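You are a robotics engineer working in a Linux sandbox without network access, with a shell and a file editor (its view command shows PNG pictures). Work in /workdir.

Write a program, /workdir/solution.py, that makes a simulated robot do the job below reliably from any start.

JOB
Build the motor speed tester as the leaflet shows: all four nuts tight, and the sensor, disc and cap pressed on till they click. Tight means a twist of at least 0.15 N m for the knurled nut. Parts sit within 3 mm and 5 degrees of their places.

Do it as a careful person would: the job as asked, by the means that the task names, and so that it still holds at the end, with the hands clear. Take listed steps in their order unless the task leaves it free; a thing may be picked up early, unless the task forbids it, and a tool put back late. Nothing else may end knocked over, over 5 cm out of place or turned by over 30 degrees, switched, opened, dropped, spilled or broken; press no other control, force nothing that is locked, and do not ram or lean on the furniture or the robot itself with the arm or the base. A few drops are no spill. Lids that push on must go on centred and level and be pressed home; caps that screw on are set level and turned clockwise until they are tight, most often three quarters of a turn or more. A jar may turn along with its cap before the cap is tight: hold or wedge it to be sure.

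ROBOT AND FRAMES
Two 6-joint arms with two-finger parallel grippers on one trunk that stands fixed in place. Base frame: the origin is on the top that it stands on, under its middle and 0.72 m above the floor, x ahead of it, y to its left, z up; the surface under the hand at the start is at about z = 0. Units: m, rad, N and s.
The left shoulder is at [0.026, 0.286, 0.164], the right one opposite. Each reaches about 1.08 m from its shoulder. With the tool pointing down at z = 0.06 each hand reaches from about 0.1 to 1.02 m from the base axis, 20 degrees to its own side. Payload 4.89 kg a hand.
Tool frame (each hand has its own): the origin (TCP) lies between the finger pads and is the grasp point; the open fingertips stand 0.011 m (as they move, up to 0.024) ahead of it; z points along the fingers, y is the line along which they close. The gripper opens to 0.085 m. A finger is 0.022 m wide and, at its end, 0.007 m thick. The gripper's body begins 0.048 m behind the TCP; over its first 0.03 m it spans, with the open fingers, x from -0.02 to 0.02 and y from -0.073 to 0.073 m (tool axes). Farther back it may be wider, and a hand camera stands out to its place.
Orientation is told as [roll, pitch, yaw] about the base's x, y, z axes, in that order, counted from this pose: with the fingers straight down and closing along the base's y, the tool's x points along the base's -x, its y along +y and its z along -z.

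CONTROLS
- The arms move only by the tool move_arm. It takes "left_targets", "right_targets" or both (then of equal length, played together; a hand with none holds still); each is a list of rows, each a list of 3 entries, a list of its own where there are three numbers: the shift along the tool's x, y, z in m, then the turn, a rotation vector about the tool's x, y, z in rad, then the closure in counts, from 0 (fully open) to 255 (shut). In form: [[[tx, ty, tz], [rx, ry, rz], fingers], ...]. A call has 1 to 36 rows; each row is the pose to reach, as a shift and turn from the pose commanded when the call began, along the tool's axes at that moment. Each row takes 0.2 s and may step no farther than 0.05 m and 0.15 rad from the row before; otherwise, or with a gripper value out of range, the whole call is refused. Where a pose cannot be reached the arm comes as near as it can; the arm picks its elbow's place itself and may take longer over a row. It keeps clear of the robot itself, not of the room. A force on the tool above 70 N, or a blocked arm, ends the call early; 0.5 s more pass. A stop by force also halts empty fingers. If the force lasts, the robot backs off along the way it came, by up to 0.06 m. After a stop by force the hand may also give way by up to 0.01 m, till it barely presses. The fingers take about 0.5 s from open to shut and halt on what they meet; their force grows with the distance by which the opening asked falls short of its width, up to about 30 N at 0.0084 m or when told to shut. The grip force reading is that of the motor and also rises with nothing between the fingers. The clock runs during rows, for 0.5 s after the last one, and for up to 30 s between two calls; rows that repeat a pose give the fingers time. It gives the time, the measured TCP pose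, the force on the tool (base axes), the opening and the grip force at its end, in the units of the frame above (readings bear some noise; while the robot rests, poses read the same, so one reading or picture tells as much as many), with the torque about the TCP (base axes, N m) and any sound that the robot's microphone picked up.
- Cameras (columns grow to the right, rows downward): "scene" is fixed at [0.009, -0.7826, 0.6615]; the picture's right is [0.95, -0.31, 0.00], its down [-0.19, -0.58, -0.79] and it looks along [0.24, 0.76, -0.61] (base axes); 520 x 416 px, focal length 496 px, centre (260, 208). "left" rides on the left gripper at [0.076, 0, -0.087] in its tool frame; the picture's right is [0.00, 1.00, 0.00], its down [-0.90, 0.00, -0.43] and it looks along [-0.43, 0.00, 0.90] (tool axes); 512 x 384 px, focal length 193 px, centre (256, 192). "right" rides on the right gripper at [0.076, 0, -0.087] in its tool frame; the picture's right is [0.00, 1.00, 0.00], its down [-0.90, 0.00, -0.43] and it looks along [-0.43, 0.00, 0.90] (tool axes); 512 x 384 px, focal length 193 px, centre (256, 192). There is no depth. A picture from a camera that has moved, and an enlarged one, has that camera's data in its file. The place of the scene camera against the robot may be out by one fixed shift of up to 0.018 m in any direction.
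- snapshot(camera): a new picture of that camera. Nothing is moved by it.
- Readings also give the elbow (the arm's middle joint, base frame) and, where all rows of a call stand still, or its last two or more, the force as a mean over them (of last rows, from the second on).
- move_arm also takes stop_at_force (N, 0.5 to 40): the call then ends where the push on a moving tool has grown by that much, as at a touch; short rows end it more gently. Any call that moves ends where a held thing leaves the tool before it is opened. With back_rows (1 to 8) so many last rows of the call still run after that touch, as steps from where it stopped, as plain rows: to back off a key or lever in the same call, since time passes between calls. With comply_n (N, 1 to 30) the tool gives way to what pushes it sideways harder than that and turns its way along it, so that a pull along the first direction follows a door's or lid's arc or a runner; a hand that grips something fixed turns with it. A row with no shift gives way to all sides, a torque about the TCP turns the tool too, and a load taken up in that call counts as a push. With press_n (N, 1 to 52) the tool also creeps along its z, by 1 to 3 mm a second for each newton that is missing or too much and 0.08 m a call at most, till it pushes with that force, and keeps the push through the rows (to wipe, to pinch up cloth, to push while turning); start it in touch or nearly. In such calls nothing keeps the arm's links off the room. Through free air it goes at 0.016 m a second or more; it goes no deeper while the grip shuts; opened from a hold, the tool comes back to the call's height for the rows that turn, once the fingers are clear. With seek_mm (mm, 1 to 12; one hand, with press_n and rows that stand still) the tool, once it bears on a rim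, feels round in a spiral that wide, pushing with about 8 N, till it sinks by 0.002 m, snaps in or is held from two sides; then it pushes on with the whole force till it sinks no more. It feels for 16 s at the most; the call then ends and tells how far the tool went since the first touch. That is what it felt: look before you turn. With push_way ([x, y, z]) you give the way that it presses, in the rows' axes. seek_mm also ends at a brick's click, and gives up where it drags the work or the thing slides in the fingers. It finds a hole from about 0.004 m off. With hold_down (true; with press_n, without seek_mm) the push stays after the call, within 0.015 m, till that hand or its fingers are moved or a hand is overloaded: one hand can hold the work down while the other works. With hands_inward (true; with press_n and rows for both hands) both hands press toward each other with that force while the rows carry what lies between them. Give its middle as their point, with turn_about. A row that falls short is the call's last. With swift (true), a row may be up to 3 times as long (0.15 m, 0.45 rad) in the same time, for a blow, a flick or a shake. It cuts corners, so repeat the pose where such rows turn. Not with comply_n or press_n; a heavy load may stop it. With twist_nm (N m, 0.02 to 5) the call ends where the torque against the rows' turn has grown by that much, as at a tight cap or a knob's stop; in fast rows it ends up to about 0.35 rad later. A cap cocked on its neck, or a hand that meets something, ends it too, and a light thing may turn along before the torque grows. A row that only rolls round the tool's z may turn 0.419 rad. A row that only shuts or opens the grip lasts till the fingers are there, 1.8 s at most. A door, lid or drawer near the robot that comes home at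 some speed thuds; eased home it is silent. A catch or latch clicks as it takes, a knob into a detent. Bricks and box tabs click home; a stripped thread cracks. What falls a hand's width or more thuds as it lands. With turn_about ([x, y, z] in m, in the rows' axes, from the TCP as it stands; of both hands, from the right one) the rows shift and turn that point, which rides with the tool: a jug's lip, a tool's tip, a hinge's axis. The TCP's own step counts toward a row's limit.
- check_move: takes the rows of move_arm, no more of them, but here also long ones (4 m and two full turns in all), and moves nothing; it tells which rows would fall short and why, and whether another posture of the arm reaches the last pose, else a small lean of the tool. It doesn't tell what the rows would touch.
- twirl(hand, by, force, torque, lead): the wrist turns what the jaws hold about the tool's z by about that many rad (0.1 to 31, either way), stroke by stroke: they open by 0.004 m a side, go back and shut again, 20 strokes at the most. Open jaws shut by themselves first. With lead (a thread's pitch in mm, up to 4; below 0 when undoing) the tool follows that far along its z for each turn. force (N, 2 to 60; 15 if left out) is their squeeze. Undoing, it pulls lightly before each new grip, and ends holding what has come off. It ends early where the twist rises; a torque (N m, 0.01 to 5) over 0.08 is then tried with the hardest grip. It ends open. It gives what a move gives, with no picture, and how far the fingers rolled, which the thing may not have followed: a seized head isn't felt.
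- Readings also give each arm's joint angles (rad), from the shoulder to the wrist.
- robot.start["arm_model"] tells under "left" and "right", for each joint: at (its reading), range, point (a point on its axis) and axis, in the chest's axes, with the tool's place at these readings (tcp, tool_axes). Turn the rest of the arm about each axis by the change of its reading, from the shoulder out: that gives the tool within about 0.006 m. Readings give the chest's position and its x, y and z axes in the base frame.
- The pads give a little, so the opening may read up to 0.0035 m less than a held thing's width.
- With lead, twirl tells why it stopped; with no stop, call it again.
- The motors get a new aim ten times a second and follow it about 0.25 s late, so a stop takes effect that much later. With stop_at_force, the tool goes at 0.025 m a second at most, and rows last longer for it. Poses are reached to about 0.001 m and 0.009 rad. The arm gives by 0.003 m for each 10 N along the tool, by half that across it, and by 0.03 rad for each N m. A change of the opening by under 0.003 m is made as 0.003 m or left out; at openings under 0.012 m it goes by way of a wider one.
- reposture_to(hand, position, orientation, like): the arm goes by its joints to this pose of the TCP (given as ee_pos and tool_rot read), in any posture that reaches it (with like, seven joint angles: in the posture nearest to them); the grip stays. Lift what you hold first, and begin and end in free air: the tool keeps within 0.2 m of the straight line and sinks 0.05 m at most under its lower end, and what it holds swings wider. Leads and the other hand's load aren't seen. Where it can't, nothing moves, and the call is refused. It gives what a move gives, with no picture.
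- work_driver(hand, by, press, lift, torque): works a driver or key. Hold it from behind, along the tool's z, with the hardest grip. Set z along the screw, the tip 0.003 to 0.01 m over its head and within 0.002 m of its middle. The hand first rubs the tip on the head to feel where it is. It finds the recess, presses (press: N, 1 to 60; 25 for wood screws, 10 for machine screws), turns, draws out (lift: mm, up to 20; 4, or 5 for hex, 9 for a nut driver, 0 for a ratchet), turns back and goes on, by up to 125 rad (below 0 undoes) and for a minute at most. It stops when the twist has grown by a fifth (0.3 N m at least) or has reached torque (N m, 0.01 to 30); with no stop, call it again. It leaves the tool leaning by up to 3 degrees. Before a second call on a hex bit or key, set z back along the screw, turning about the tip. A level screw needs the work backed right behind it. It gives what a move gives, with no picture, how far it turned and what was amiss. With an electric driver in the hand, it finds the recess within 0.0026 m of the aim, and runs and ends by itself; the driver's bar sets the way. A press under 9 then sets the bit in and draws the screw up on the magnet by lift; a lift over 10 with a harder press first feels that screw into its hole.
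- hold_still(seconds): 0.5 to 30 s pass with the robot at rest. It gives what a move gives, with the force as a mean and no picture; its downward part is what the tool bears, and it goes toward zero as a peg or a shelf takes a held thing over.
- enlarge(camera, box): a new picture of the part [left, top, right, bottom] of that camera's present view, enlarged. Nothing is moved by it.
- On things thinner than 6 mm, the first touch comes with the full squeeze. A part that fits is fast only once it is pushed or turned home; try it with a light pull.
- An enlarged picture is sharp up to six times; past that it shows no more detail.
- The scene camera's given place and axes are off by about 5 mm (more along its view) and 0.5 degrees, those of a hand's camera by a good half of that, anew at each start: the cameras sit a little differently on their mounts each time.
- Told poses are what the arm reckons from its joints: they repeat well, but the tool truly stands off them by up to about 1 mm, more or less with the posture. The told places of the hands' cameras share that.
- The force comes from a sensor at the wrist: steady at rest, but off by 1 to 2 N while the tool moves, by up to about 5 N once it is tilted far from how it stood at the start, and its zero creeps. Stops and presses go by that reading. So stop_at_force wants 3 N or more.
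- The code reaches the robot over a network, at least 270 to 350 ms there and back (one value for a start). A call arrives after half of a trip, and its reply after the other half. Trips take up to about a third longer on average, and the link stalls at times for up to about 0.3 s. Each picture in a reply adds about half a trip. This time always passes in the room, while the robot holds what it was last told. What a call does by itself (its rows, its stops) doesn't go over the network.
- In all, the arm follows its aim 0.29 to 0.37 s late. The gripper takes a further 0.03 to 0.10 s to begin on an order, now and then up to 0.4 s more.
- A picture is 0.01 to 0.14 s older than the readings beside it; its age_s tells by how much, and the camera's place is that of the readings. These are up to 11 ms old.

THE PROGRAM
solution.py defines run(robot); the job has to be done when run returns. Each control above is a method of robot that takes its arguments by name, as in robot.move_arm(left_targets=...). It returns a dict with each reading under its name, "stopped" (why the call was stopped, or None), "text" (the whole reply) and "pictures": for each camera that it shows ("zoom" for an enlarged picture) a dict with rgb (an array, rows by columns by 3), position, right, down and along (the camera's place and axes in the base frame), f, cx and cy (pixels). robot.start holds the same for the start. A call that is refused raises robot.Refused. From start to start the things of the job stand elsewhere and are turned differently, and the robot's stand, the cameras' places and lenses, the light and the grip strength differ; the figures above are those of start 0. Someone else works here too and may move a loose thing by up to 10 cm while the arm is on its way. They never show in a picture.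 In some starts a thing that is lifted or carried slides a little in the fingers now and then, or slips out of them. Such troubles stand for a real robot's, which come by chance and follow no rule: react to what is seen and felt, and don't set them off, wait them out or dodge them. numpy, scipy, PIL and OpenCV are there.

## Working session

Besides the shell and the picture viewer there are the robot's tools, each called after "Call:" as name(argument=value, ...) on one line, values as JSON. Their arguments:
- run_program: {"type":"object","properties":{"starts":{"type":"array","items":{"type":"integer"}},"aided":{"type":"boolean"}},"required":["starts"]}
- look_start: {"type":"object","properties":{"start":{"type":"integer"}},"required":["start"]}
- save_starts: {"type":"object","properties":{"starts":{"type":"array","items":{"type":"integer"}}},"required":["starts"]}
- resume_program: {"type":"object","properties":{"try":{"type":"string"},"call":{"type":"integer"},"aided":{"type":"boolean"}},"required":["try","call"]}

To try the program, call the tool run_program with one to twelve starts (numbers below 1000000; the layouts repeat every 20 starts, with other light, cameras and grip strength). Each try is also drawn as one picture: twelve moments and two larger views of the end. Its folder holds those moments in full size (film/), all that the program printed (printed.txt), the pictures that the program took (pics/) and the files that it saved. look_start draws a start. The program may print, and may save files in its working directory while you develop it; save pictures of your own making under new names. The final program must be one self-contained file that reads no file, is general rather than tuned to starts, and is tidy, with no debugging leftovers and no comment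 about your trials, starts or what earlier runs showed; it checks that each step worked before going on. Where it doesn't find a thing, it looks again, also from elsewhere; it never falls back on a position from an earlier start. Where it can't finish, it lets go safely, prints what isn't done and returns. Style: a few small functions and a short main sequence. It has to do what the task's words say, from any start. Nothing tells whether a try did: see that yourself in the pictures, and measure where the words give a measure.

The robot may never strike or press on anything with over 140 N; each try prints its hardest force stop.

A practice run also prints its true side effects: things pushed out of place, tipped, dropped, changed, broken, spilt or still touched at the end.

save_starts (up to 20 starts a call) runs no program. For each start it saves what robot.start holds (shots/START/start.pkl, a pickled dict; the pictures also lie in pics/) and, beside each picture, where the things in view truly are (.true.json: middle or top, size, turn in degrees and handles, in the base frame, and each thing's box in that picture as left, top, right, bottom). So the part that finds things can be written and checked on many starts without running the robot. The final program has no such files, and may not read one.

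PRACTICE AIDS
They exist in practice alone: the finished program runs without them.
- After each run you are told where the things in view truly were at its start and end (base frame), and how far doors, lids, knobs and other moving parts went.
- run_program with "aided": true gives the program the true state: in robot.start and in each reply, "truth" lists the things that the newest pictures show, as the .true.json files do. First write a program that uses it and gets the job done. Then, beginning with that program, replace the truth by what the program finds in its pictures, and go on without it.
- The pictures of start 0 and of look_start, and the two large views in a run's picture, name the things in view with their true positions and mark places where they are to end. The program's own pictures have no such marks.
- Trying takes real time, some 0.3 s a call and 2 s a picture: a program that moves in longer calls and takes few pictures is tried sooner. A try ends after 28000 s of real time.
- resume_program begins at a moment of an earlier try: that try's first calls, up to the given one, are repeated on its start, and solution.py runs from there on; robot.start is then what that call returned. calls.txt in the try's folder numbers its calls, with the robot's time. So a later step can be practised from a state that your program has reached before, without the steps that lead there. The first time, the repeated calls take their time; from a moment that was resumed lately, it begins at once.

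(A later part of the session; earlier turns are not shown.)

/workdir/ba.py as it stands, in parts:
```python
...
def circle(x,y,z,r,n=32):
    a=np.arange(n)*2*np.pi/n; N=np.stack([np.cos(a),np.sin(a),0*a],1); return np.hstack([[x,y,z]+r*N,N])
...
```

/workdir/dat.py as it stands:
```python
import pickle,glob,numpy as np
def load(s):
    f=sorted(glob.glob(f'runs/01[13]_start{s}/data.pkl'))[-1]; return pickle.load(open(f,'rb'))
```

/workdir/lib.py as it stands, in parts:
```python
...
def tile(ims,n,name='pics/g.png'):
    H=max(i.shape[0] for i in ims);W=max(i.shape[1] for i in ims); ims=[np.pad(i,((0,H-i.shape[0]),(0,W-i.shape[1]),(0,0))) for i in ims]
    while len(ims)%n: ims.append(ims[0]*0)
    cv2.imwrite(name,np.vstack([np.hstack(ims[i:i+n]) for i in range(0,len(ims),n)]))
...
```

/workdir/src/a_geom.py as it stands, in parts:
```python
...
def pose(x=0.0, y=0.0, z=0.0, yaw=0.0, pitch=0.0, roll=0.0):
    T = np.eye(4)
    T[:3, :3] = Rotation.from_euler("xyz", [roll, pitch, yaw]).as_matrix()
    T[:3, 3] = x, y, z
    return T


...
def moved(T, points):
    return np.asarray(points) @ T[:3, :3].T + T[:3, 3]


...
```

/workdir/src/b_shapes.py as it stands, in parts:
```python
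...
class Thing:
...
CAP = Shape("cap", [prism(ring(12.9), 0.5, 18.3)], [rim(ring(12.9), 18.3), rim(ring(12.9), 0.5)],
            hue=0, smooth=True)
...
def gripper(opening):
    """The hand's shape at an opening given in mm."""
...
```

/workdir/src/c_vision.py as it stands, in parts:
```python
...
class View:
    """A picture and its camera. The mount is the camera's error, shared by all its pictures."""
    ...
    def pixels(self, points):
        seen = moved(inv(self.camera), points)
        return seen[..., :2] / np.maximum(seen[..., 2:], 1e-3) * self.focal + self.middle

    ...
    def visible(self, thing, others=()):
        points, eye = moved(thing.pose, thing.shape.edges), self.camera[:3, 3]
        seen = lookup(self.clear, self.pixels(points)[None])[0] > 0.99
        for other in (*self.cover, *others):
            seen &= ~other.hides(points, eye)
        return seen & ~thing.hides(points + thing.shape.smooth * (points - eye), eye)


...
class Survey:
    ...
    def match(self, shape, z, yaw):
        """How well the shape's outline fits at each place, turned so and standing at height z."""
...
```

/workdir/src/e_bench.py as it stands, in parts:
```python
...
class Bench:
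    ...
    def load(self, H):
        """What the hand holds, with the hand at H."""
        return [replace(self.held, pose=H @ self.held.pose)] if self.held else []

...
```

```bash
cd /workdir && grep '^##' runs/015_start7/log.txt | cut -c1-200
```

```text
## M inspect [16] <base [360.9, -122.1, 2.2] yaw88.3 tilt0.0 s0.89> d [-1.1, 1.1, 2.2] [0.0, 0.0, -0.7]
## M calibrate [18] <base [360.4, -121.8, 2.3] yaw88.3 tilt0.2 s0.95> d [0.3, 0.5, 2.3] [0.2, -0.1, 0.0]
## M calibrate [20] <base [361.8, -122.9, 2.3] yaw88.3 tilt0.1 s0.95> d [-0.8, -0.9, 2.3] [0.1, -0.0, 0.0]
## M calibrate [22] <base [360.9, -122.0, 1.9] yaw88.3 tilt0.2 s0.97> d [0.1, 0.0, 1.9] [0.2, -0.0, 0.1]
## M calibrate [24] <base [360.3, -123.4, 1.9] yaw88.3 tilt0.3 s0.97> d [-1.3, 0.6, 1.9] [0.3, 0.1, 0.0]
## CAL <base [361.3, -122.9, 0.0] yaw88.0 tilt0.0 s0.89> [0.2, -1.5, 1.6, -1.7, -5.4, 4.0]
## M inspect [26] <base [361.3, -122.7, 0.0] yaw87.9 tilt0.0 s0.97> d [0.2, -0.1, 0.0] [0.0, 0.0, -0.1]
## M inspect [28] <post [346.9, 68.2, 8.0] yaw55.4 tilt0.0 s1.00> d [-1.3, 1.3, 0.0] [0.0, 0.0, -1.8]
## M pick [31] <post [346.9, 68.5, 8.0] yaw55.5 tilt0.0 s1.00> d [0.3, 0.1, 0.0] [0.0, 0.0, 0.0]
## M measure_held [39] <post [388.9, -203.9, 146.6] yaw87.7 tilt1.4 s0.98> d [3.6, -0.3, -3.5] [-0.0, -1.3, -0.3]
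## LEFT post [0.7, 0.4, 93.7, -0.0, 5.0, 1.0]
## M inspect [45] <base [361.4, -122.7, 0.0] yaw88.0 tilt0.0 s0.97> d [0.1, -0.1, 0.0] [0.0, 0.0, 0.0]
## M inspect [47] <post [310.9, 92.9, 8.0] yaw55.2 tilt0.0 s1.00> d [0.1, 0.9, 0.0] [0.0, 0.0, -2.0]
## M pick [50] <post [310.6, 92.4, 8.0] yaw55.3 tilt0.0 s1.00> d [-0.6, -0.0, 0.0] [0.0, 0.0, 0.1]
## M measure_held [58] <post [342.2, -202.3, 144.9] yaw-2.1 tilt2.9 s1.00> d [4.2, -0.3, -4.9] [-0.0, -2.8, -0.2]
## LEFT post [0.2, -0.0, 94.9, 3.0, -2.0, 2.5]
## M inspect [64] <base [361.2, -122.9, 0.0] yaw88.0 tilt0.0 s0.93> d [-0.2, 0.2, 0.0] [0.0, 0.0, 0.0]
## M inspect [66] <post [372.2, 104.2, 8.0] yaw55.8 tilt0.0 s1.00> d [-1.3, -0.6, 0.0] [0.0, 0.0, -1.5]
## M pick [69] <post [372.0, 104.7, 8.0] yaw55.8 tilt0.0 s1.00> d [0.3, 0.5, 0.0] [0.0, 0.0, 0.0]
## M measure_held [77] <post [394.3, -44.4, 145.0] yaw87.7 tilt1.0 s0.96> d [3.7, -0.2, -4.4] [-0.0, -1.1, -0.4]
## LEFT post [0.4, 0.3, 94.3, 5.0, 0.0, 0.5]
## M inspect [83] <base [361.5, -122.7, 0.0] yaw88.0 tilt0.0 s0.94> d [0.2, -0.3, 0.0] [0.0, 0.0, 0.0]
## M inspect [85] <post [335.7, 128.6, 8.0] yaw55.8 tilt0.0 s1.00> d [-0.5, -0.7, 0.0] [0.0, 0.0, -1.5]
## M pick [88] <post [335.6, 129.3, 8.0] yaw55.9 tilt0.0 s1.00> d [0.6, 0.5, 0.0] [0.0, 0.0, 0.1]
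## M measure_held [96] <post [344.2, -41.6, 145.1] yaw87.4 tilt0.7 s0.96> d [3.6, 0.0, -4.3] [-0.0, -0.6, -0.4]
## LEFT post [0.3, -0.5, 94.4, 3.0, 2.0, 4.1]
## M inspect [102] <base [361.3, -122.7, 0.0] yaw88.0 tilt0.0 s0.87> d [-0.0, 0.2, 0.0] [0.0, 0.0, -0.0]
## M inspect [104] <top plate [248.1, -72.4, -0.5] yaw89.2 tilt0.1 s1.00> d [0.6, -0.0, -0.5] [0.0, 0.1, 0.4]
## KEY top plate [0.94, -0.0]
## M pick [107] <top plate [248.5, -72.5, -0.5] yaw89.2 tilt0.1 s1.00> d [-0.1, -0.5, -0.0] [0.0, 0.0, -0.0]
## M measure_held [115] <top plate [362.1, -123.2, 149.3] yaw88.1 tilt0.3 s1.00> d [-0.2, -0.1, -0.6] [-0.0, -0.1, -0.2]
## LEFT top plate [-0.2, -0.4, 1.8, 3.0, -2.0, 3.7]
## M inspect [121] <base [361.2, -122.9, 0.0] yaw88.0 tilt0.0 s0.81> d [-0.3, 0.1, 0.0] [0.0, 0.0, 0.0]
## M inspect [123] <nut [472.2, 25.8, 0.0] yaw0.0 tilt0.0 s1.00> d [0.2, 0.8, 0.0] [0.0, 0.0, 0.0]
## M pick [126] <nut [472.0, 26.1, 0.0] yaw0.0 tilt0.0 s1.00> d [-0.2, 0.2, 0.0] [0.0, 0.0, 0.0]
## M measure_held [134] <nut [384.1, -203.6, 149.0] yaw12.8 tilt0.8 s0.98> d [1.3, -0.2, -0.3] [0.0, -0.5, -0.0]
## LEFT nut [0.3, 0.8, 7.7, 5.0, -0.0, -2.8]
## TWIRLED [1.0, 0.9, 3.9, -20.6, 14.2, -2621.7]
## TWIRLED [1.1, 0.8, 0.6, -9.4, 14.3, -2619.7]
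## TWIRLED [0.5, 0.4, -1.2, 4.3, 13.3, 424.2]
## M inspect [143] <base [361.4, -123.2, 0.0] yaw88.0 tilt0.0 s0.85> d [-0.2, -0.1, 0.0] [0.0, 0.0, -0.0]
## M inspect [145] <nut [206.1, 142.5, 0.0] yaw0.0 tilt0.0 s1.00> d [0.1, -0.5, 0.0] [0.0, 0.0, 0.0]
## M pick [148] <nut [206.2, 142.4, 0.0] yaw0.0 tilt0.0 s1.00> d [0.1, -0.1, 0.0] [0.0, 0.0, 0.0]
## M measure_held [156] <nut [333.9, -202.7, 148.2] yaw-47.3 tilt0.1 s1.00> d [1.0, -0.4, -1.1] [0.0, 0.1, -0.0]
## LEFT nut [-0.4, 0.5, 8.1, 2.0, -2.0, 3.7]
## TWIRLED [-0.3, 0.7, 5.1, -9.2, -2.4, -2621.3]
## TWIRLED [-0.8, 1.0, 3.2, -28.7, 7.8, -2624.3]
## TWIRLED [-1.7, 1.5, 2.0, 1.2, 11.8, 487.7]
## M inspect [165] <base [359.7, -123.6, 0.0] yaw87.2 tilt0.0 s0.87> d [-0.4, 1.6, 0.0] [0.0, 0.0, -0.7]
## M inspect [167] <nut [209.3, 66.1, 0.0] yaw0.0 tilt0.0 s1.00> d [-0.7, 1.1, 0.0] [0.0, 0.0, 0.0]
## M pick [170] <nut [209.6, 66.1, 0.0] yaw0.0 tilt0.0 s1.00> d [0.3, -0.1, 0.0] [0.0, 0.0, 0.0]
## M measure_held [178] <nut [389.7, -44.6, 149.6] yaw-32.7 tilt0.1 s0.98> d [1.4, -0.4, -0.7] [-0.0, 0.1, -0.0]
## LEFT nut [-0.5, 0.6, 7.6, -2.0, -3.0, 2.9]
## TWIRLED [0.7, -0.0, 4.4, -19.1, 7.0, -2451.0]
## TWIRLED [1.7, 0.4, 1.3, -11.4, 12.5, -2449.0]
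## TWIRLED [1.4, 0.2, 0.9, 8.5, 6.2, 857.9]
## M inspect [187] <base [360.4, -123.3, 0.0] yaw86.9 tilt0.0 s0.92> d [0.3, -0.6, 0.0] [0.0, 0.0, -0.3]
## M inspect [189] <nut [513.3, 169.3, 0.0] yaw0.0 tilt0.0 s0.81> d [1.3, 0.3, 0.0] [0.0, 0.0, 0.0]
## M pick [192] <nut [513.1, 169.7, 0.0] yaw0.0 tilt0.0 s1.00> d [-0.2, 0.5, 0.0] [0.0, 0.0, 0.0]
## M measure_held [200] <nut [340.0, -43.6, 147.7] yaw71.9 tilt0.2 s1.00> d [0.1, -0.6, -0.6] [-0.0, 0.1, 0.0]
## LEFT nut [0.1, 0.1, 7.5, 6.0, -4.0, -0.5]
## TWIRLED [-0.4, 0.5, 5.0, -18.2, -10.5, -2784.4]
## TWIRLED [-0.3, 1.2, 1.9, -27.3, 8.0, -2784.5]
## TWIRLED [-0.8, 1.2, 1.2, 1.1, 21.3, -391.5]
## M inspect [209] <top plate [360.2, -123.3, 102.0] yaw87.5 tilt0.0 s0.78> d [-0.7, 1.1, 0.0] [0.0, 0.0, -0.4]
## M inspect [211] <motor [593.9, -377.4, 0.0] yaw99.5 tilt0.0 s0.46> d [1.6, -0.1, 0.0] [0.0, 0.0, 1.3]
## FAILED no motor is to be seen
```

View /workdir/runs/015_start13/film.png

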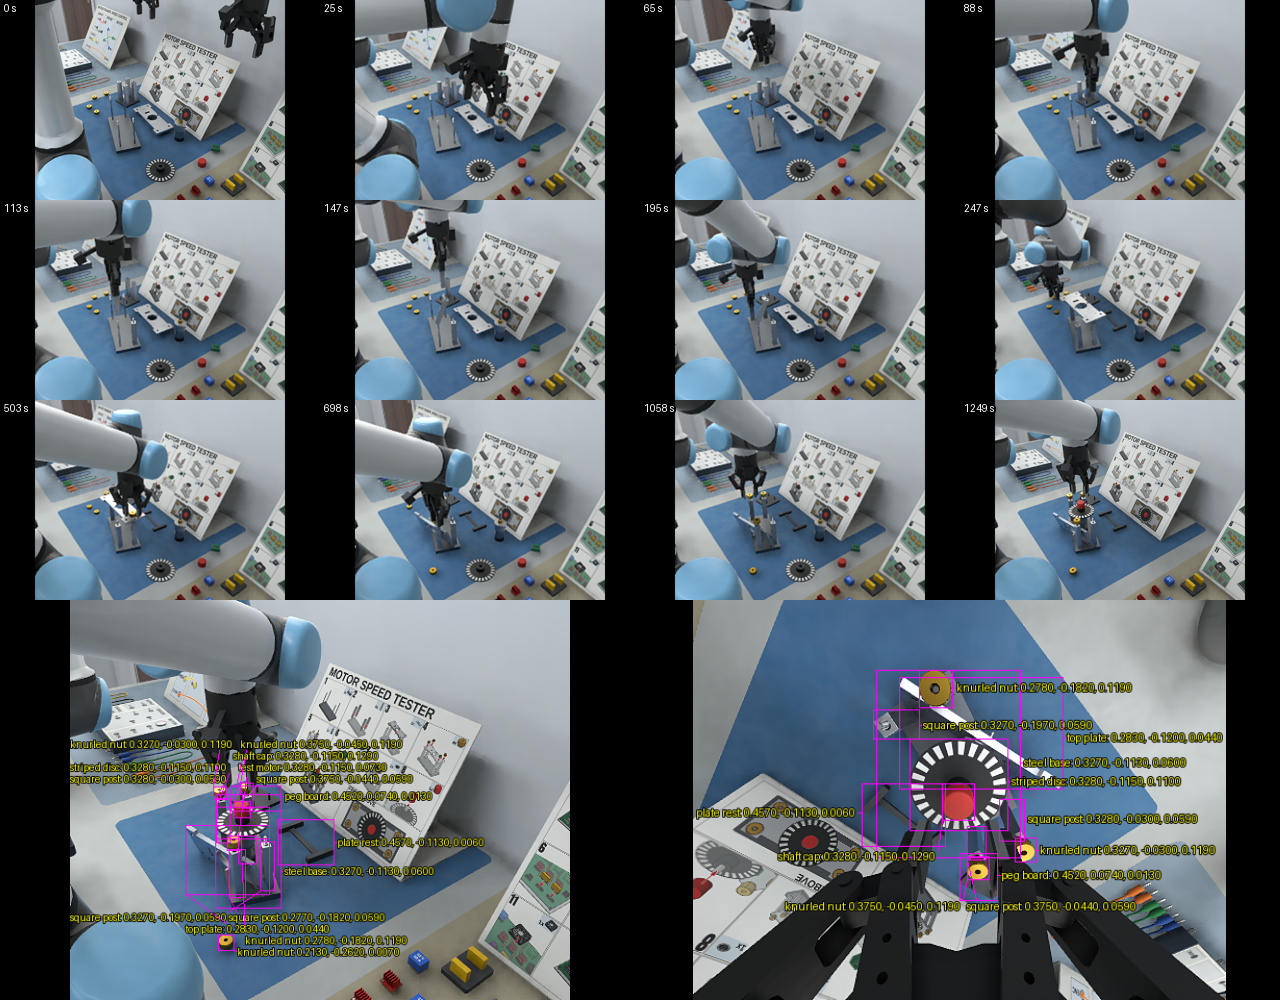

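```bash
cd /workdir && cat >> lib.py <<'E'
SH={s.name:s for s in list(globals().values()) if isinstance(s,Shape)}
def unpickle(f):
    out=[]
    try:
        with open(f,'rb') as h:
            while True: out.append(pickle.load(h))
    except (EOFError,FileNotFoundError): return out
def rundir(r): return sorted(glob.glob(f'/workdir/runs/*{r}') or glob.glob(f'/workdir/runs/*_start{r}'))[-1]
def runpics(r):
    P={}
    for q in unpickle(rundir(r)+'/pics.pkl'): P[q['n']]=q
    return P
def runfits(r): return unpickle(rundir(r)+'/fits.pkl')
def decode(q): return dict(q,rgb=cv2.imdecode(q['rgb'],1)[...,::-1].copy())
def handof(q):
    h=q['hand']; side=min(('left','right'),key=lambda s:np.linalg.norm(np.subtract(h[s+'_ee_pos'],q['position'])))
    return pose(*h[side+'_ee_pos'],*h[side+'_tool_rot'][::-1]),h[side+'_opening']
def runview(q,mount):
    H,w=handof(q); return View(decode(q),mount,[Thing(gripper(round(w*1000)),H)])
E
cat > see.py <<'E'
# see.py run ncols n n n ...  (n followed by r = raw)
from lib import *
r=sys.argv[1]; P=runpics(r); F=runfits(r); ims=[]
for a in sys.argv[3:]:
    n=int(a.rstrip('r')); fs=[f for f in F if n in f['n']] if a[-1]!='r' else []
    v=runview(P[n],fs[0]['mount'] if fs else np.zeros(6)); im=decode(P[n])['rgb'][...,::-1].copy()
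    for f in fs:
        t=Thing(SH[f['name']],f['pose']); vis=v.visible(t,[Thing(SH[o],p) for o,p in f['others'] if o in SH])
        for (x,y),s in zip(v.pixels(moved(t.pose,t.shape.edges)),vis):
            if s: cv2.circle(im,(int(x*8-4),int(y*8-4)),8,(0,0,255) if t.shape is not CAP else (0,255,0),-1,cv2.LINE_AA,3)
    cv2.putText(im,a,(3,14),0,.5,(0,255,255)); ims.append(im)
tile(ims,int(sys.argv[2]))
E
python3 see.py 015_start7 3 26 31 38 39 115 134 143 209 211; sed -n '/^\[40\]/,/^\[43\]/p' runs/015_start7/log.txt | cut -c1-420;  sed -n '/^\[136\]/,/^\[140\]/p' runs/015_start7/log.txt | cut -c1-520
```

```text
[40] move_arm {'right_targets': '2 rows last [-0.0001, -0.0002, 0.025] [-0.002, 0.001, 0.0] 255'} <fit/straight> cpu=11
    time: 79.8 | ee_pos: [0.3839, -0.2034, 0.217] | tool_rot: [0.0, 0.005, -0.035] | force: [-0.1, -0.1, 0.3] | wrist_torque: [0.02, -0.03, 0.02] | opening: 0.0147 | grip_force: 39.8 | right joints allow a turn about the tool's z of: [2.793, -3.316]
[41] move_arm {'right_targets': '4 rows last [-0.0, -0.0001, 0.117] [-0.0, -0.002, 0.0] 255', 'stop_at_force': 6} <fit/straight> cpu=11
    time: 81.8 | ee_pos: [0.3841, -0.2032, 0.1978] | tool_rot: [0.0, 0.005, -0.035] | force: [-0.5, -0.2, -1.1] | wrist_torque: [0.05, -0.05, 0.0] | opening: 0.0147 | grip_force: 39.5 | right joints allow a turn about the tool's z of: [2.793, -3.316] | stopped in row 1 (right hand): the force on the tool changed by as much as was asked; the commanded pose now lies on the row's line, as far along as the tool got
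## LEFT post [0.7, 0.4, 93.7, -0.0, 5.0, 1.0]
[42] move_arm {'right_targets': '2 rows last [0.0, -0.0, -0.0] [-0.0, -0.0, -0.0] 186'} <fit/let_go/set_fingers> cpu=11
    time: 83.3 | ee_pos: [0.3841, -0.2032, 0.1979] | tool_rot: [0.0, 0.007, -0.035] | force: [-0.3, -0.1, -0.4] | mean force: [-0.28, -0.3, -0.44] | wrist_torque: [0.01, -0.06, 0.01] | opening: 0.0231 | grip_force: 0.1 | right joints allow a turn about the tool's z of: [2.793, -3.316] | heard: thud
[43] move_arm {'right_targets': '3 rows last [0.0003, -0.0, -0.05] [0.0, -0.0, -0.0] 186'} <fit/straight> cpu=11
[136] move_arm {'right_targets': '2 rows last [-0.0, -0.0001, 0.0191] [0.002, -0.001, -0.001] 255', 'stop_at_force': 6} <fit/straight> cpu=17
    time: 233.7 | ee_pos: [0.3835, -0.2029, 0.1446] | tool_rot: [0.005, 0.0, 0.224] | force: [-0.7, 0.0, 0.6] | wrist_torque: [0.05, -0.14, 0.02] | opening: 0.0216 | grip_force: 39.4 | right joints allow a turn about the tool's z of: [2.967, -2.967] | stopped in row 1 (right hand): the force on the tool changed by as much as was asked; the commanded pose now lies on the row's line, as far along as the tool got
## LEFT nut [0.3, 0.8, 7.7, 5.0, -0.0, -2.8]
[137] twirl {'hand': 'right', 'by': 31, 'torque': 0.25, 'lead': 1.0} <fit> cpu=17
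    time: 294.9 | ee_pos: [0.3842, -0.2027, 0.1408] | tool_rot: [-0.014, -0.012, -2.395] | force: [-1.1, -0.3, 0.1] | mean force: [-1.03, -0.35, 0.04] | wrist_torque: [0.02, -0.17, 0.0] | opening: 0.0323 | grip_force: 0.1 | fingers rolled: 18.326 | strokes: 7
## TWIRLED [1.0, 0.9, 3.9, -20.6, 14.2, -2621.7]
[138] twirl {'hand': 'right', 'by': 31, 'torque': 0.25, 'lead': 1.0} <fit> cpu=17
    time: 354.9 | ee_pos: [0.3843, -0.2027, 0.1375] | tool_rot: [-0.012, -0.004, -2.393] | force: [-0.1, 0.1, 0.1] | mean force: [-0.24, 0.23, -0.04] | wrist_torque: [-0.03, -0.02, -0.01] | opening: 0.0323 | grip_force: 0.1 | fingers rolled: 15.708 | strokes: 6
## TWIRLED [1.1, 0.8, 0.6, -9.4, 14.3, -2619.7]
[139] twirl {'hand': 'right', 'by': 31, 'torque': 0.25, 'lead': 1.0} <fit> cpu=17
    time: 388.4 | ee_pos: [0.3838, -0.2033, 0.1357] | tool_rot: [0.007, 0.012, 0.651] | force: [-0.3, -0.4, 0.5] | mean force: [-0.44, -0.11, 0.29] | wrist_torque: [0.05, -0.06, 0.01] | opening: 0.0319 | grip_force: 0.1 | fingers rolled: 3.979 | strokes: 4 | stopped: the twist at the wrist rose to the torque asked for
## TWIRLED [0.5, 0.4, -1.2, 4.3, 13.3, 424.2]
[140] move_arm {'right_targets': '2 rows last [-0.0, -0.0, 0.0] [-0.0, 0.0, -0.0] 165'} <fit/let_go/set_fingers> cpu=17
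```

View /workdir/pics/g.png

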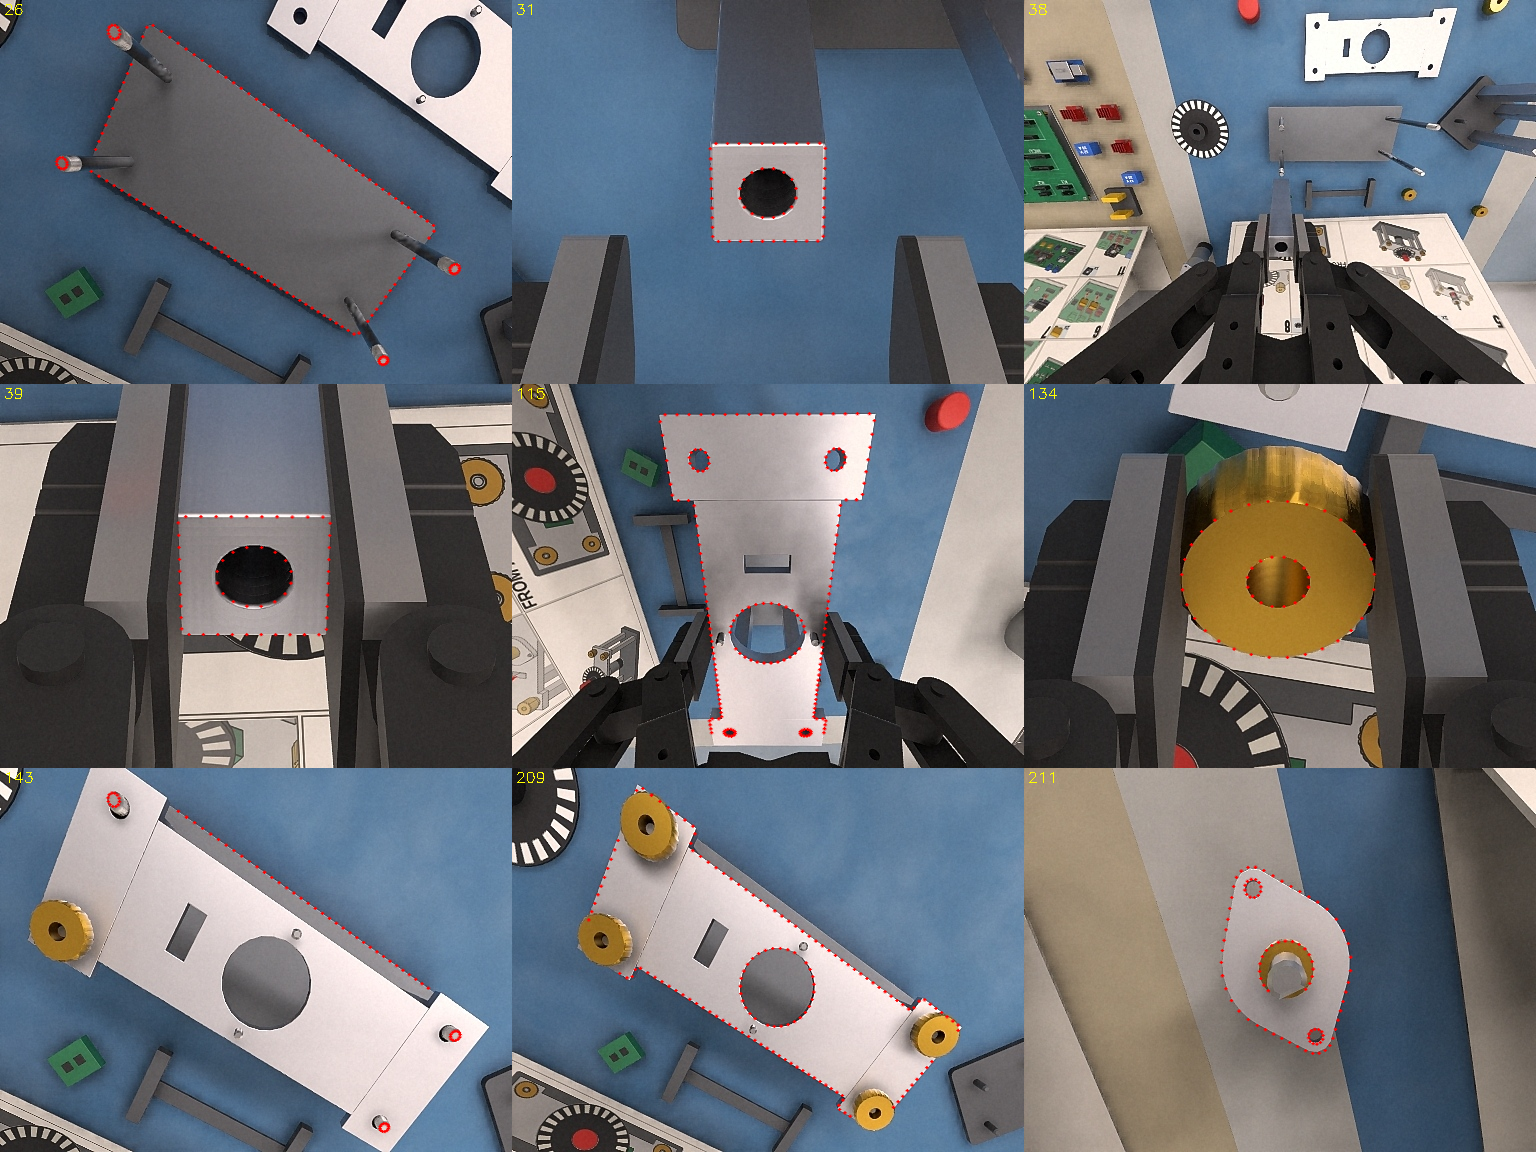

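```bash
cd /workdir && cat > lg.py <<'E'
# lg.py run from to : compact log
import sys,re,glob
d=sorted(glob.glob(f'/workdir/runs/*{sys.argv[1]}') or glob.glob(f'/workdir/runs/*_start{sys.argv[1]}'))[-1]
a,b=int(sys.argv[2]),int(sys.argv[3]); n=0
for l in open(d+'/log.txt'):
    m=re.match(r'\[(\d+)\]',l)
    if m: n=int(m[1])
    if a<=n<=b:
        l=re.sub(r"\| (right|left) joints allow[^|]*",'',l.rstrip()); l=re.sub(r" cpu=\d+|'(right|left)_targets': |move_arm |ee_pos: |tool_|wrist_|; the commanded pose now lies on the row's line, as far along as the tool got| \((right|left) hand\)|'",'',l)
        l=l.replace('the force on the tool changed by as much as was asked','TOUCH').replace(', ',',').replace(' | ','|').replace('0.','.')  if not l.startswith('##') else l
        print(l[:420])
E
python3 lg.py 015_start7 32 37; python3 - <<'E'
from lib import *
P=runpics('015_start7'); a=decode(P[26])['rgb'][...,::-1]; b=decode(P[45])['rgb'][...,::-1]; c=decode(P[102])['rgb'][...,::-1]
f=lambda i:cv2.resize(i,None,fx=4,fy=4,interpolation=cv2.INTER_CUBIC)
tile([f(a[215:375,330:480]),f(a[10:170,45:195]),f(c[215:375,330:480])],3)
E
```

```text
[32] {2 rows last [.0002,.0005,.0098] [-.0,.001,-.001] 168} <fit/pick/straight>
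    time: 66.8|[.3472,.0686,.135]|rot: [.002,-.002,-.604]|force: [-.8,.1,.4]|torque: [-.02,-.13,.02]|opening: .0297|grip_force: .1 
[33] {2 rows last [.0001,-.0001,.035] [.001,.001,-.001] 168,stop_at_force: 6} <fit/pick/straight>
    time: 69.3|[.3468,.0685,.0996]|rot: [.0,.007,-.604]|force: [-.1,.0,1.2]|torque: [-.01,-.03,.02]|opening: .0297|grip_force: .0 
[34] {2 rows last [.0,.0,-.0] [-.0,-.0,.0] 255} <fit/pick/set_fingers>
    time: 7.8|[.3467,.0684,.0998]|rot: [.0,.007,-.604]|force: [.3,-.3,.3]|mean force: [.05,-.17,.81]|torque: [.03,.01,.03]|opening: .0147|grip_force: 39.5 
[35] {2 rows last [.0,.0001,-.0252] [.0,-.004,-.001] 255,stop_at_force: 15} <fit/pick/straight>
    time: 73.0|[.3466,.0685,.1257]|rot: [.002,-.002,-.595]|force: [-.4,-.5,-.4]|torque: [.05,-.08,-.01]|opening: .0147|grip_force: 39.0 
[36] {3 rows last [-.0001,.0001,-.0548] [.001,.001,.003] 255} <fit/pick/straight>
    time: 74.5|[.3465,.0684,.1806]|rot: [.0,-.002,-.604]|force: [-.4,-.4,-.5]|torque: [.02,-.06,.01]|opening: .0147|grip_force: 39.8 
[37] {10 rows last [-.1846,-.2033,-.0616] [-.0,.001,-.567] 255} <fit/go/travel>
    time: 77.5|[.3831,-.2029,.2421]|rot: [-.005,-.002,-.035]|force: [-.9,-.1,.2]|torque: [.02,-.13,.02]|opening: .0147|grip_force: 39.8 
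```

View /workdir/pics/g.png

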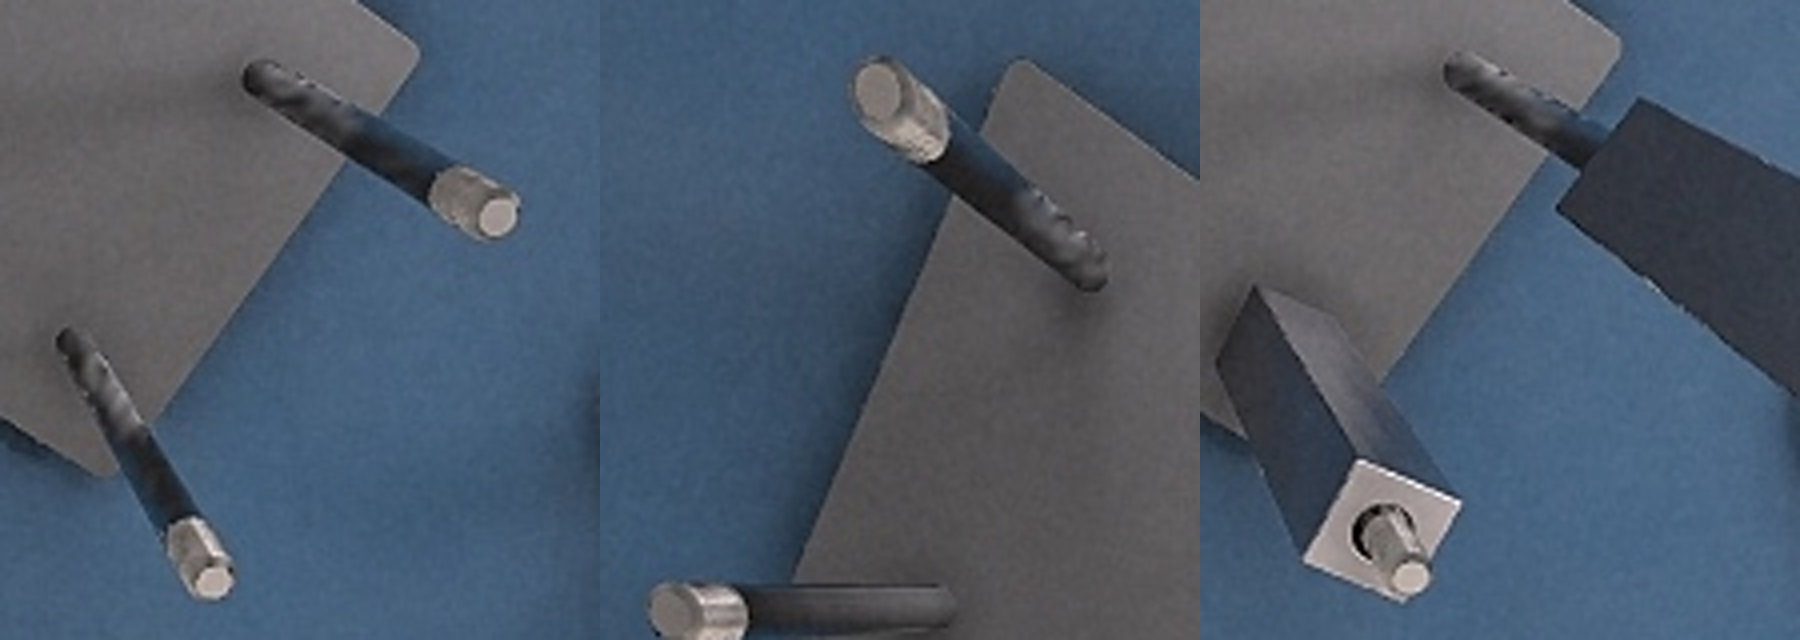

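```bash
cd /workdir && grep '^##' runs/015_start13/log.txt | grep -v "M inspect\|M pick" | cut -c1-170 | head -24;  grep '^##' runs/015_start13/log.txt | tail -32 | cut -c1-170; grep -o "heard: [^|]*" runs/015_start13/log.txt | sort | uniq -c; python3 lg.py 015_start13 267 272
```

```text
## M calibrate [18] <base [325.2, -117.0, 2.8] yaw72.2 tilt0.1 s0.97> d [-0.2, 0.2, 2.8] [0.1, -0.0, -0.0]
## M calibrate [20] <base [325.9, -111.6, 2.7] yaw72.2 tilt0.2 s0.97> d [5.2, 1.2, 2.7] [0.0, -0.2, -0.0]
## M calibrate [22] <base [325.3, -116.9, 2.8] yaw72.2 tilt0.1 s0.95> d [-0.1, 0.1, 2.8] [0.1, 0.1, -0.0]
## M calibrate [24] <base [330.4, -116.1, 2.6] yaw72.2 tilt0.1 s0.97> d [2.2, -4.4, 2.6] [-0.1, -0.0, -0.0]
## CAL <base [327.5, -114.5, 0.0] yaw72.6 tilt0.0 s0.94> [0.8, 1.2, 3.6, -1.6, 2.4, -5.2]
## M measure_held [39] <post [330.8, -199.4, 145.7] yaw-17.3 tilt0.6 s0.98> d [3.3, -0.2, -4.6] [0.0, -0.6, 0.0]
## LEFT post [-0.1, 0.3, 94.7, -1.0, -0.0, 0.8]
## M measure_held [58] <post [285.2, -186.2, 146.4] yaw-17.0 tilt0.9 s1.00> d [3.7, -0.2, -3.5] [-0.0, -0.8, 0.1]
## LEFT post [1.8, 0.1, 107.9, -3.0, -2.0, 6.1]
## M measure_held [77] <post [377.8, -47.0, 146.8] yaw-107.3 tilt0.1 s1.00> d [2.8, -0.5, -3.1] [-0.0, 0.2, 0.0]
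## LEFT post [-0.2, 0.4, 2.2, 0.0, -4.0, 1.9]
## M measure_held [96] <post [331.1, -32.5, 146.5] yaw-107.0 tilt0.6 s0.96> d [3.3, -0.5, -3.6] [-0.0, -0.5, 0.3]
## LEFT post [-0.1, 0.4, 2.3, 4.0, -4.0, 2.1]
## KEY top plate [0.93, -0.0]
## M measure_held [115] <top plate [328.0, -114.0, 150.5] yaw-107.3 tilt0.3 s1.00> d [0.2, 0.9, 0.0] [-0.0, -0.0, -0.1]
## LEFT top plate [0.0, -1.1, 24.3, -1.0, 2.0, 10.2]
## M measure_held [134] <nut [328.1, -198.3, 149.8] yaw-2.2 tilt0.2 s1.00> d [-0.1, -0.0, 0.6] [-0.0, 0.3, -0.0]
## LEFT nut [0.6, -0.4, 16.5, -2.0, -2.0, 3.4]
## TWIRLED [1.5, -0.0, 16.1, -12.5, -0.5, -2616.6]
## TWIRLED [0.5, 1.2, 15.7, -3.1, 11.8, -2624.6]
## TWIRLED [0.8, 1.7, 14.6, -3.1, 11.8, -2619.6]
## TWIRLED [0.0, 1.6, 14.7, 2.1, 13.2, -2617.6]
## M measure_held [157] <nut [280.5, -182.4, 150.1] yaw-47.4 tilt0.3 s1.00> d [0.7, 0.1, -0.3] [-0.0, -0.0, -0.0]
## LEFT nut [-0.5, 0.6, 8.0, 0.0, -2.0, 3.1]
## M inspect [190] <nut [290.8, 113.7, 0.0] yaw0.0 tilt0.0 s1.00> d [0.8, 0.7, 0.0] [0.0, 0.0, 0.0]
## M pick [193] <nut [290.1, 113.7, 0.0] yaw0.0 tilt0.0 s1.00> d [-0.7, 0.0, 0.0] [0.0, 0.0, 0.0]
## M measure_held [201] <nut [328.7, -30.3, 149.3] yaw-18.4 tilt0.3 s1.00> d [0.8, 0.5, -0.4] [-0.0, -0.4, -0.0]
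## LEFT nut [-0.2, -0.3, 7.6, 2.0, 0.0, 0.2]
## TWIRLED [0.8, 0.0, 4.5, -15.5, 5.6, -2610.8]
## TWIRLED [0.4, 0.7, 1.7, -8.8, 11.6, -2603.8]
## TWIRLED [-0.0, 1.0, 0.9, 4.6, 4.5, -240.8]
## M inspect [210] <top plate [322.8, -114.4, 102.0] yaw-107.0 tilt0.0 s0.27> d [1.2, -4.7, 0.0] [0.0, 0.0, 0.4]
## M inspect [212] <motor [477.0, -256.1, 0.0] yaw-2.1 tilt0.0 s0.60> d [-1.0, 0.9, 0.0] [0.0, 0.0, -2.1]
## KEY motor [0.87, 0.04]
## M pick [215] <motor [476.0, -256.1, 0.0] yaw-2.2 tilt0.0 s0.43> d [-1.0, 0.0, 0.0] [0.0, 0.0, -0.1]
## M measure_held [223] <motor [327.2, -117.5, 143.5] yaw-107.5 tilt0.3 s0.92> d [1.7, 0.7, -3.5] [-0.0, -0.3, -0.4]
## LEFT motor [-0.1, 0.4, -3.6, 0.0, 0.0, -3.2]
## M inspect [229] <top plate [322.8, -113.6, 102.0] yaw-107.7 tilt0.0 s0.26> d [0.4, -5.0, 0.0] [0.0, 0.0, -0.3]
## M inspect [231] <sensor [536.9, -374.4, 0.0] yaw42.3 tilt0.0 s1.00> d [-0.4, 1.2, 0.0] [0.0, 0.0, 0.7]
## M pick [234] <sensor [536.5, -374.8, 0.0] yaw42.1 tilt0.0 s0.82> d [-0.6, -0.0, 0.0] [0.0, 0.0, -0.1]
## M measure_held [242] <sensor [339.1, -74.9, 136.1] yaw73.1 tilt0.5 s0.95> d [2.7, 0.7, -3.8] [-0.0, -0.6, 0.6]
## LEFT sensor [0.0, -0.1, -4.2, 0.0, -2.0, 0.2]
## PRESSED sensor [-0.2, -0.1, -34.6, 0.0, -2.0, 0.2]
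## M inspect [249] <motor [329.8, -118.0, 39.0] yaw-107.0 tilt0.0 s0.26> d [2.5, 3.1, 0.0] [0.0, 0.0, 0.4]
## M inspect [251] <disc [336.1, -336.1, 0.0] yaw9.6 tilt0.0 s1.00> d [0.2, 0.8, 0.0] [0.0, 0.0, -0.4]
## KEY disc [0.89, 0.68, 0.68]
## M pick [254] <disc [335.8, -336.3, 0.0] yaw129.6 tilt0.0 s0.99> d [0.0, 0.3, 0.0] [0.0, 0.0, -0.0]
## M measure_held [262] <disc [326.1, -115.3, 186.4] yaw-106.9 tilt0.2 s0.99> d [-0.5, 0.9, -0.9] [-0.0, 0.1, 0.7]
## LEFT disc [-0.7, -0.0, -4.0, -3.0, -0.0, 5.4]
## PRESSED disc [-0.2, -0.1, -25.9, -3.0, -0.0, 5.4]
## M inspect [269] <motor [326.6, -115.1, 39.0] yaw-105.8 tilt0.0 s0.00> d [0.7, -0.9, 0.0] [0.0, 0.0, 1.6]
## M inspect [271] <cap [456.0, -394.0, 0.0] yaw0.0 tilt0.0 s1.00> d [-2.0, -1.0, 0.0] [0.0, 0.0, 0.0]
## M pick [274] <cap [456.0, -393.6, 0.0] yaw0.0 tilt0.0 s0.72> d [-0.0, 0.4, 0.0] [0.0, 0.0, 0.0]
## M measure_held [282] <cap [328.7, -113.9, 185.4] yaw102.5 tilt0.6 s0.84> d [0.3, 0.1, -1.3] [0.0, -0.7, 0.0]
## LEFT cap [0.4, -0.2, -3.8, -0.0, -2.0, -1.2]
## PRESSED cap [0.7, -0.7, -23.6, -0.0, -5.0, -1.2]
      1 heard: thud 
[267] {3 rows last [-.0,-.0001,-.05] [-.0,.0,.0] 156} <fit/straight>
    time: 121.4|[.3271,-.1159,.1733]|rot: [-.003,.0,1.534]|force: [.5,-.6,-.3]|torque: [.04,.11,-.03]|opening: .0328|grip_force: .0 
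[268] {11 rows last [-.0342,-.0531,-.0355] [-.003,.002,1.01] 156} <inspect/go/travel>
    time: 1213.8|[.3823,-.0832,.2087]|rot: [.002,.004,.52]|force: [-.3,-.9,.0]|torque: [.06,-.02,-.02]|opening: .0328|grip_force: .1 
[269] enlarge {camera: right,box: [193,50,318,175]} <fit/inspect/look>
## M inspect [269] <motor [326.6, -115.1, 39.0] yaw-105.8 tilt0.0 s0.00> d [0.7, -0.9, 0.0] [0.0, 0.0, 1.6]
[270] {9 rows last [.0515,-.3429,.0357] [.0,-.002,.784] 156} <inspect/go/travel>
    time: 1217.2|[.5069,-.4069,.1717]|rot: [.003,.003,-.267]|force: [-.1,-.4,.6]|torque: [.01,.03,-.02]|opening: .0328|grip_force: .0 
[271] enlarge {camera: right,box: [212,84,298,158]} <find/inspect/look>
## M inspect [271] <cap [456.0, -394.0, 0.0] yaw0.0 tilt0.0 s1.00> d [-2.0, -1.0, 0.0] [0.0, 0.0, 0.0]
[272] {9 rows last [.0531,-.0013,.0259] [.001,-.002,.783] 135} <pick/go/travel>
    time: 1222.1|[.4551,-.3937,.1459]|rot: [.0,.0,-1.047]|force: [.0,-.3,.3]|torque: [-.01,.04,-.02]|opening: .0399|grip_force: .0 
```

```bash
cd /workdir && sed -i "s/.replace('0\.','\.')/.replace('[0.','[.').replace(',0.',',.').replace('-0.','-.')/" lg.py; python3 lg.py 015_start13 45 62 | grep -v enlarge; python3 see.py 015_start13 3 57 58r 64 223 242 282
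```

```text
## M inspect [45] <base [327.6, -114.7, 0.0] yaw72.6 tilt0.0 s0.92> d [-0.1, 0.1, 0.0] [0.0, 0.0, -0.0]
[46] {7 rows last [-.1926,.1446,.0759] [.0,-.001,-.262] 186} <inspect/go/travel>
    time: 94.0|[.4702,.1336,.1733]|rot: [-.002,-.002,.782]|force: [.0,-.4,.4]|torque: [.01,-.01,-.01]|opening: 0.0231|grip_force: 0.1 
## M inspect [47] <post [427.4, 91.1, 8.0] yaw8.7 tilt0.0 s1.00> d [0.3, -0.6, 0.0] [0.0, 0.0, 0.5]
[48] {8 rows last [.06,-.0004,-.047] [-.001,.001,.633] 168} <pick/go/travel>
    time: 97.5|[.428,.0909,.2206]|rot: [.0,.004,.148]|force: [.4,-.1,.5]|torque: [.0,.07,.01]|opening: 0.0292|grip_force: 0.0 
[49] {3 rows last [.0001,.0001,.0752] [.0,-.002,-.001] 168} <fit/pick/straight>
    time: 99.1|[.4282,.0908,.1448]|rot: [.0,.004,.148]|force: [.4,-.8,.5]|torque: [.08,.05,.01]|opening: 0.0292|grip_force: 0.0 
## M pick [50] <post [426.8, 91.2, 8.0] yaw8.6 tilt0.0 s1.00> d [-0.6, 0.2, 0.0] [0.0, 0.0, -0.1]
[51] {2 rows last [.0008,.0004,.0099] [.0,-.002,-.0] 168} <fit/pick/straight>
    time: 101.1|[.4275,.0915,.1348]|rot: [.0,-.009,.149]|force: [.2,-.3,.2]|torque: [.03,.04,.02]|opening: 0.0292|grip_force: 0.1 
[52] {2 rows last [.0004,-.0001,.0349] [-.0,.004,-.0] 168,stop_at_force: 6} <fit/pick/straight>
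    time: 103.7|[.4262,.0912,.0998]|rot: [.005,-.002,.148]|force: [.0,-.2,.7]|torque: [.0,.0,-.01]|opening: 0.0292|grip_force: 0.1 
[53] {2 rows last [-.0,-.0,-.0] [-.0,-.0,.0] 255} <fit/pick/set_fingers>
    time: 105.3|[.4262,.0912,.1]|rot: [.005,-.002,.148]|force: [-.4,-.3,1.5]|mean force: [-.12,-.32,1.08]|torque: [-.04,.0,-.01]|opening: 0.0148|grip_force: 34.7 
[54] {2 rows last [-.0004,.0,-.0251] [.003,.001,-.001] 255,stop_at_force: 15} <fit/pick/straight>
    time: 107.6|[.4263,.0913,.1254]|rot: [.0,.003,.148]|force: [.1,-.6,-.4]|torque: [.04,.03,-.01]|opening: 0.0148|grip_force: 34.9 
[55] {3 rows last [-.0001,-.0001,-.0549] [.0,-.001,-.001] 255} <fit/pick/straight>
    time: 109.3|[.4272,.0916,.1804]|rot: [.0,.003,.148]|force: [-.4,-.8,-.6]|torque: [.08,-.06,-.01]|opening: 0.0151|grip_force: 34.9 
[56] {11 rows last [.1865,-.2499,-.0616] [-.0,-.001,.453] 255} <fit/go/travel>
    time: 112.6|[.2807,-.1841,.2419]|rot: [-.005,.0,-.298]|force: [.3,.2,-.4]|torque: [-.05,.03,.01]|opening: 0.0151|grip_force: 34.4 
[57] snapshot {camera: right} <fit/look>
## M measure_held [58] <post [285.2, -186.2, 146.4] yaw-17.0 tilt0.9 s1.00> d [3.7, -0.2, -3.5] [-0.0, -0.8, 0.1]
[59] {2 rows last [.0004,.0002,.0249] [-.002,.0,.002] 255} <fit/straight>
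    time: 115.1|[.2807,-.1841,.2177]|rot: [-.003,.0,-.298]|force: [.3,-.2,-.1]|torque: [.0,.04,.0]|opening: 0.0151|grip_force: 35.2 
[60] {4 rows last [.0004,.0003,.1172] [-.001,.0,.002] 255,stop_at_force: 6} <fit/straight>
    time: 116.7|[.2815,-.184,.212]|rot: [-.003,-.002,-.298]|force: [.3,-.6,1.4]|torque: [.06,-.01,.01]|opening: 0.0151|grip_force: 34.7|stopped in row 1: TOUCH
## LEFT post [1.8, 0.1, 107.9, -3.0, -2.0, 6.1]
[61] {2 rows last [.0,.0,-.0] [-.0,-.0,.0] 186} <fit/let_go/set_fingers>
    time: 118.2|[.281,-.1834,.212]|rot: [-.003,-.002,-.298]|force: [.0,-.4,.6]|mean force: [-.02,-.5,.6]|torque: [.04,.01,.0]|opening: 0.0231|grip_force: 0.1 
[62] {3 rows last [-.0001,-.0001,-.05] [-.0,-.0,.0] 186} <fit/straight>
    time: 119.9|[.2809,-.1834,.2623]|rot: [-.003,-.002,-.298]|force: [.2,-.4,-.3]|torque: [.02,.02,.0]|opening: 0.0231|grip_force: 0.1 
```

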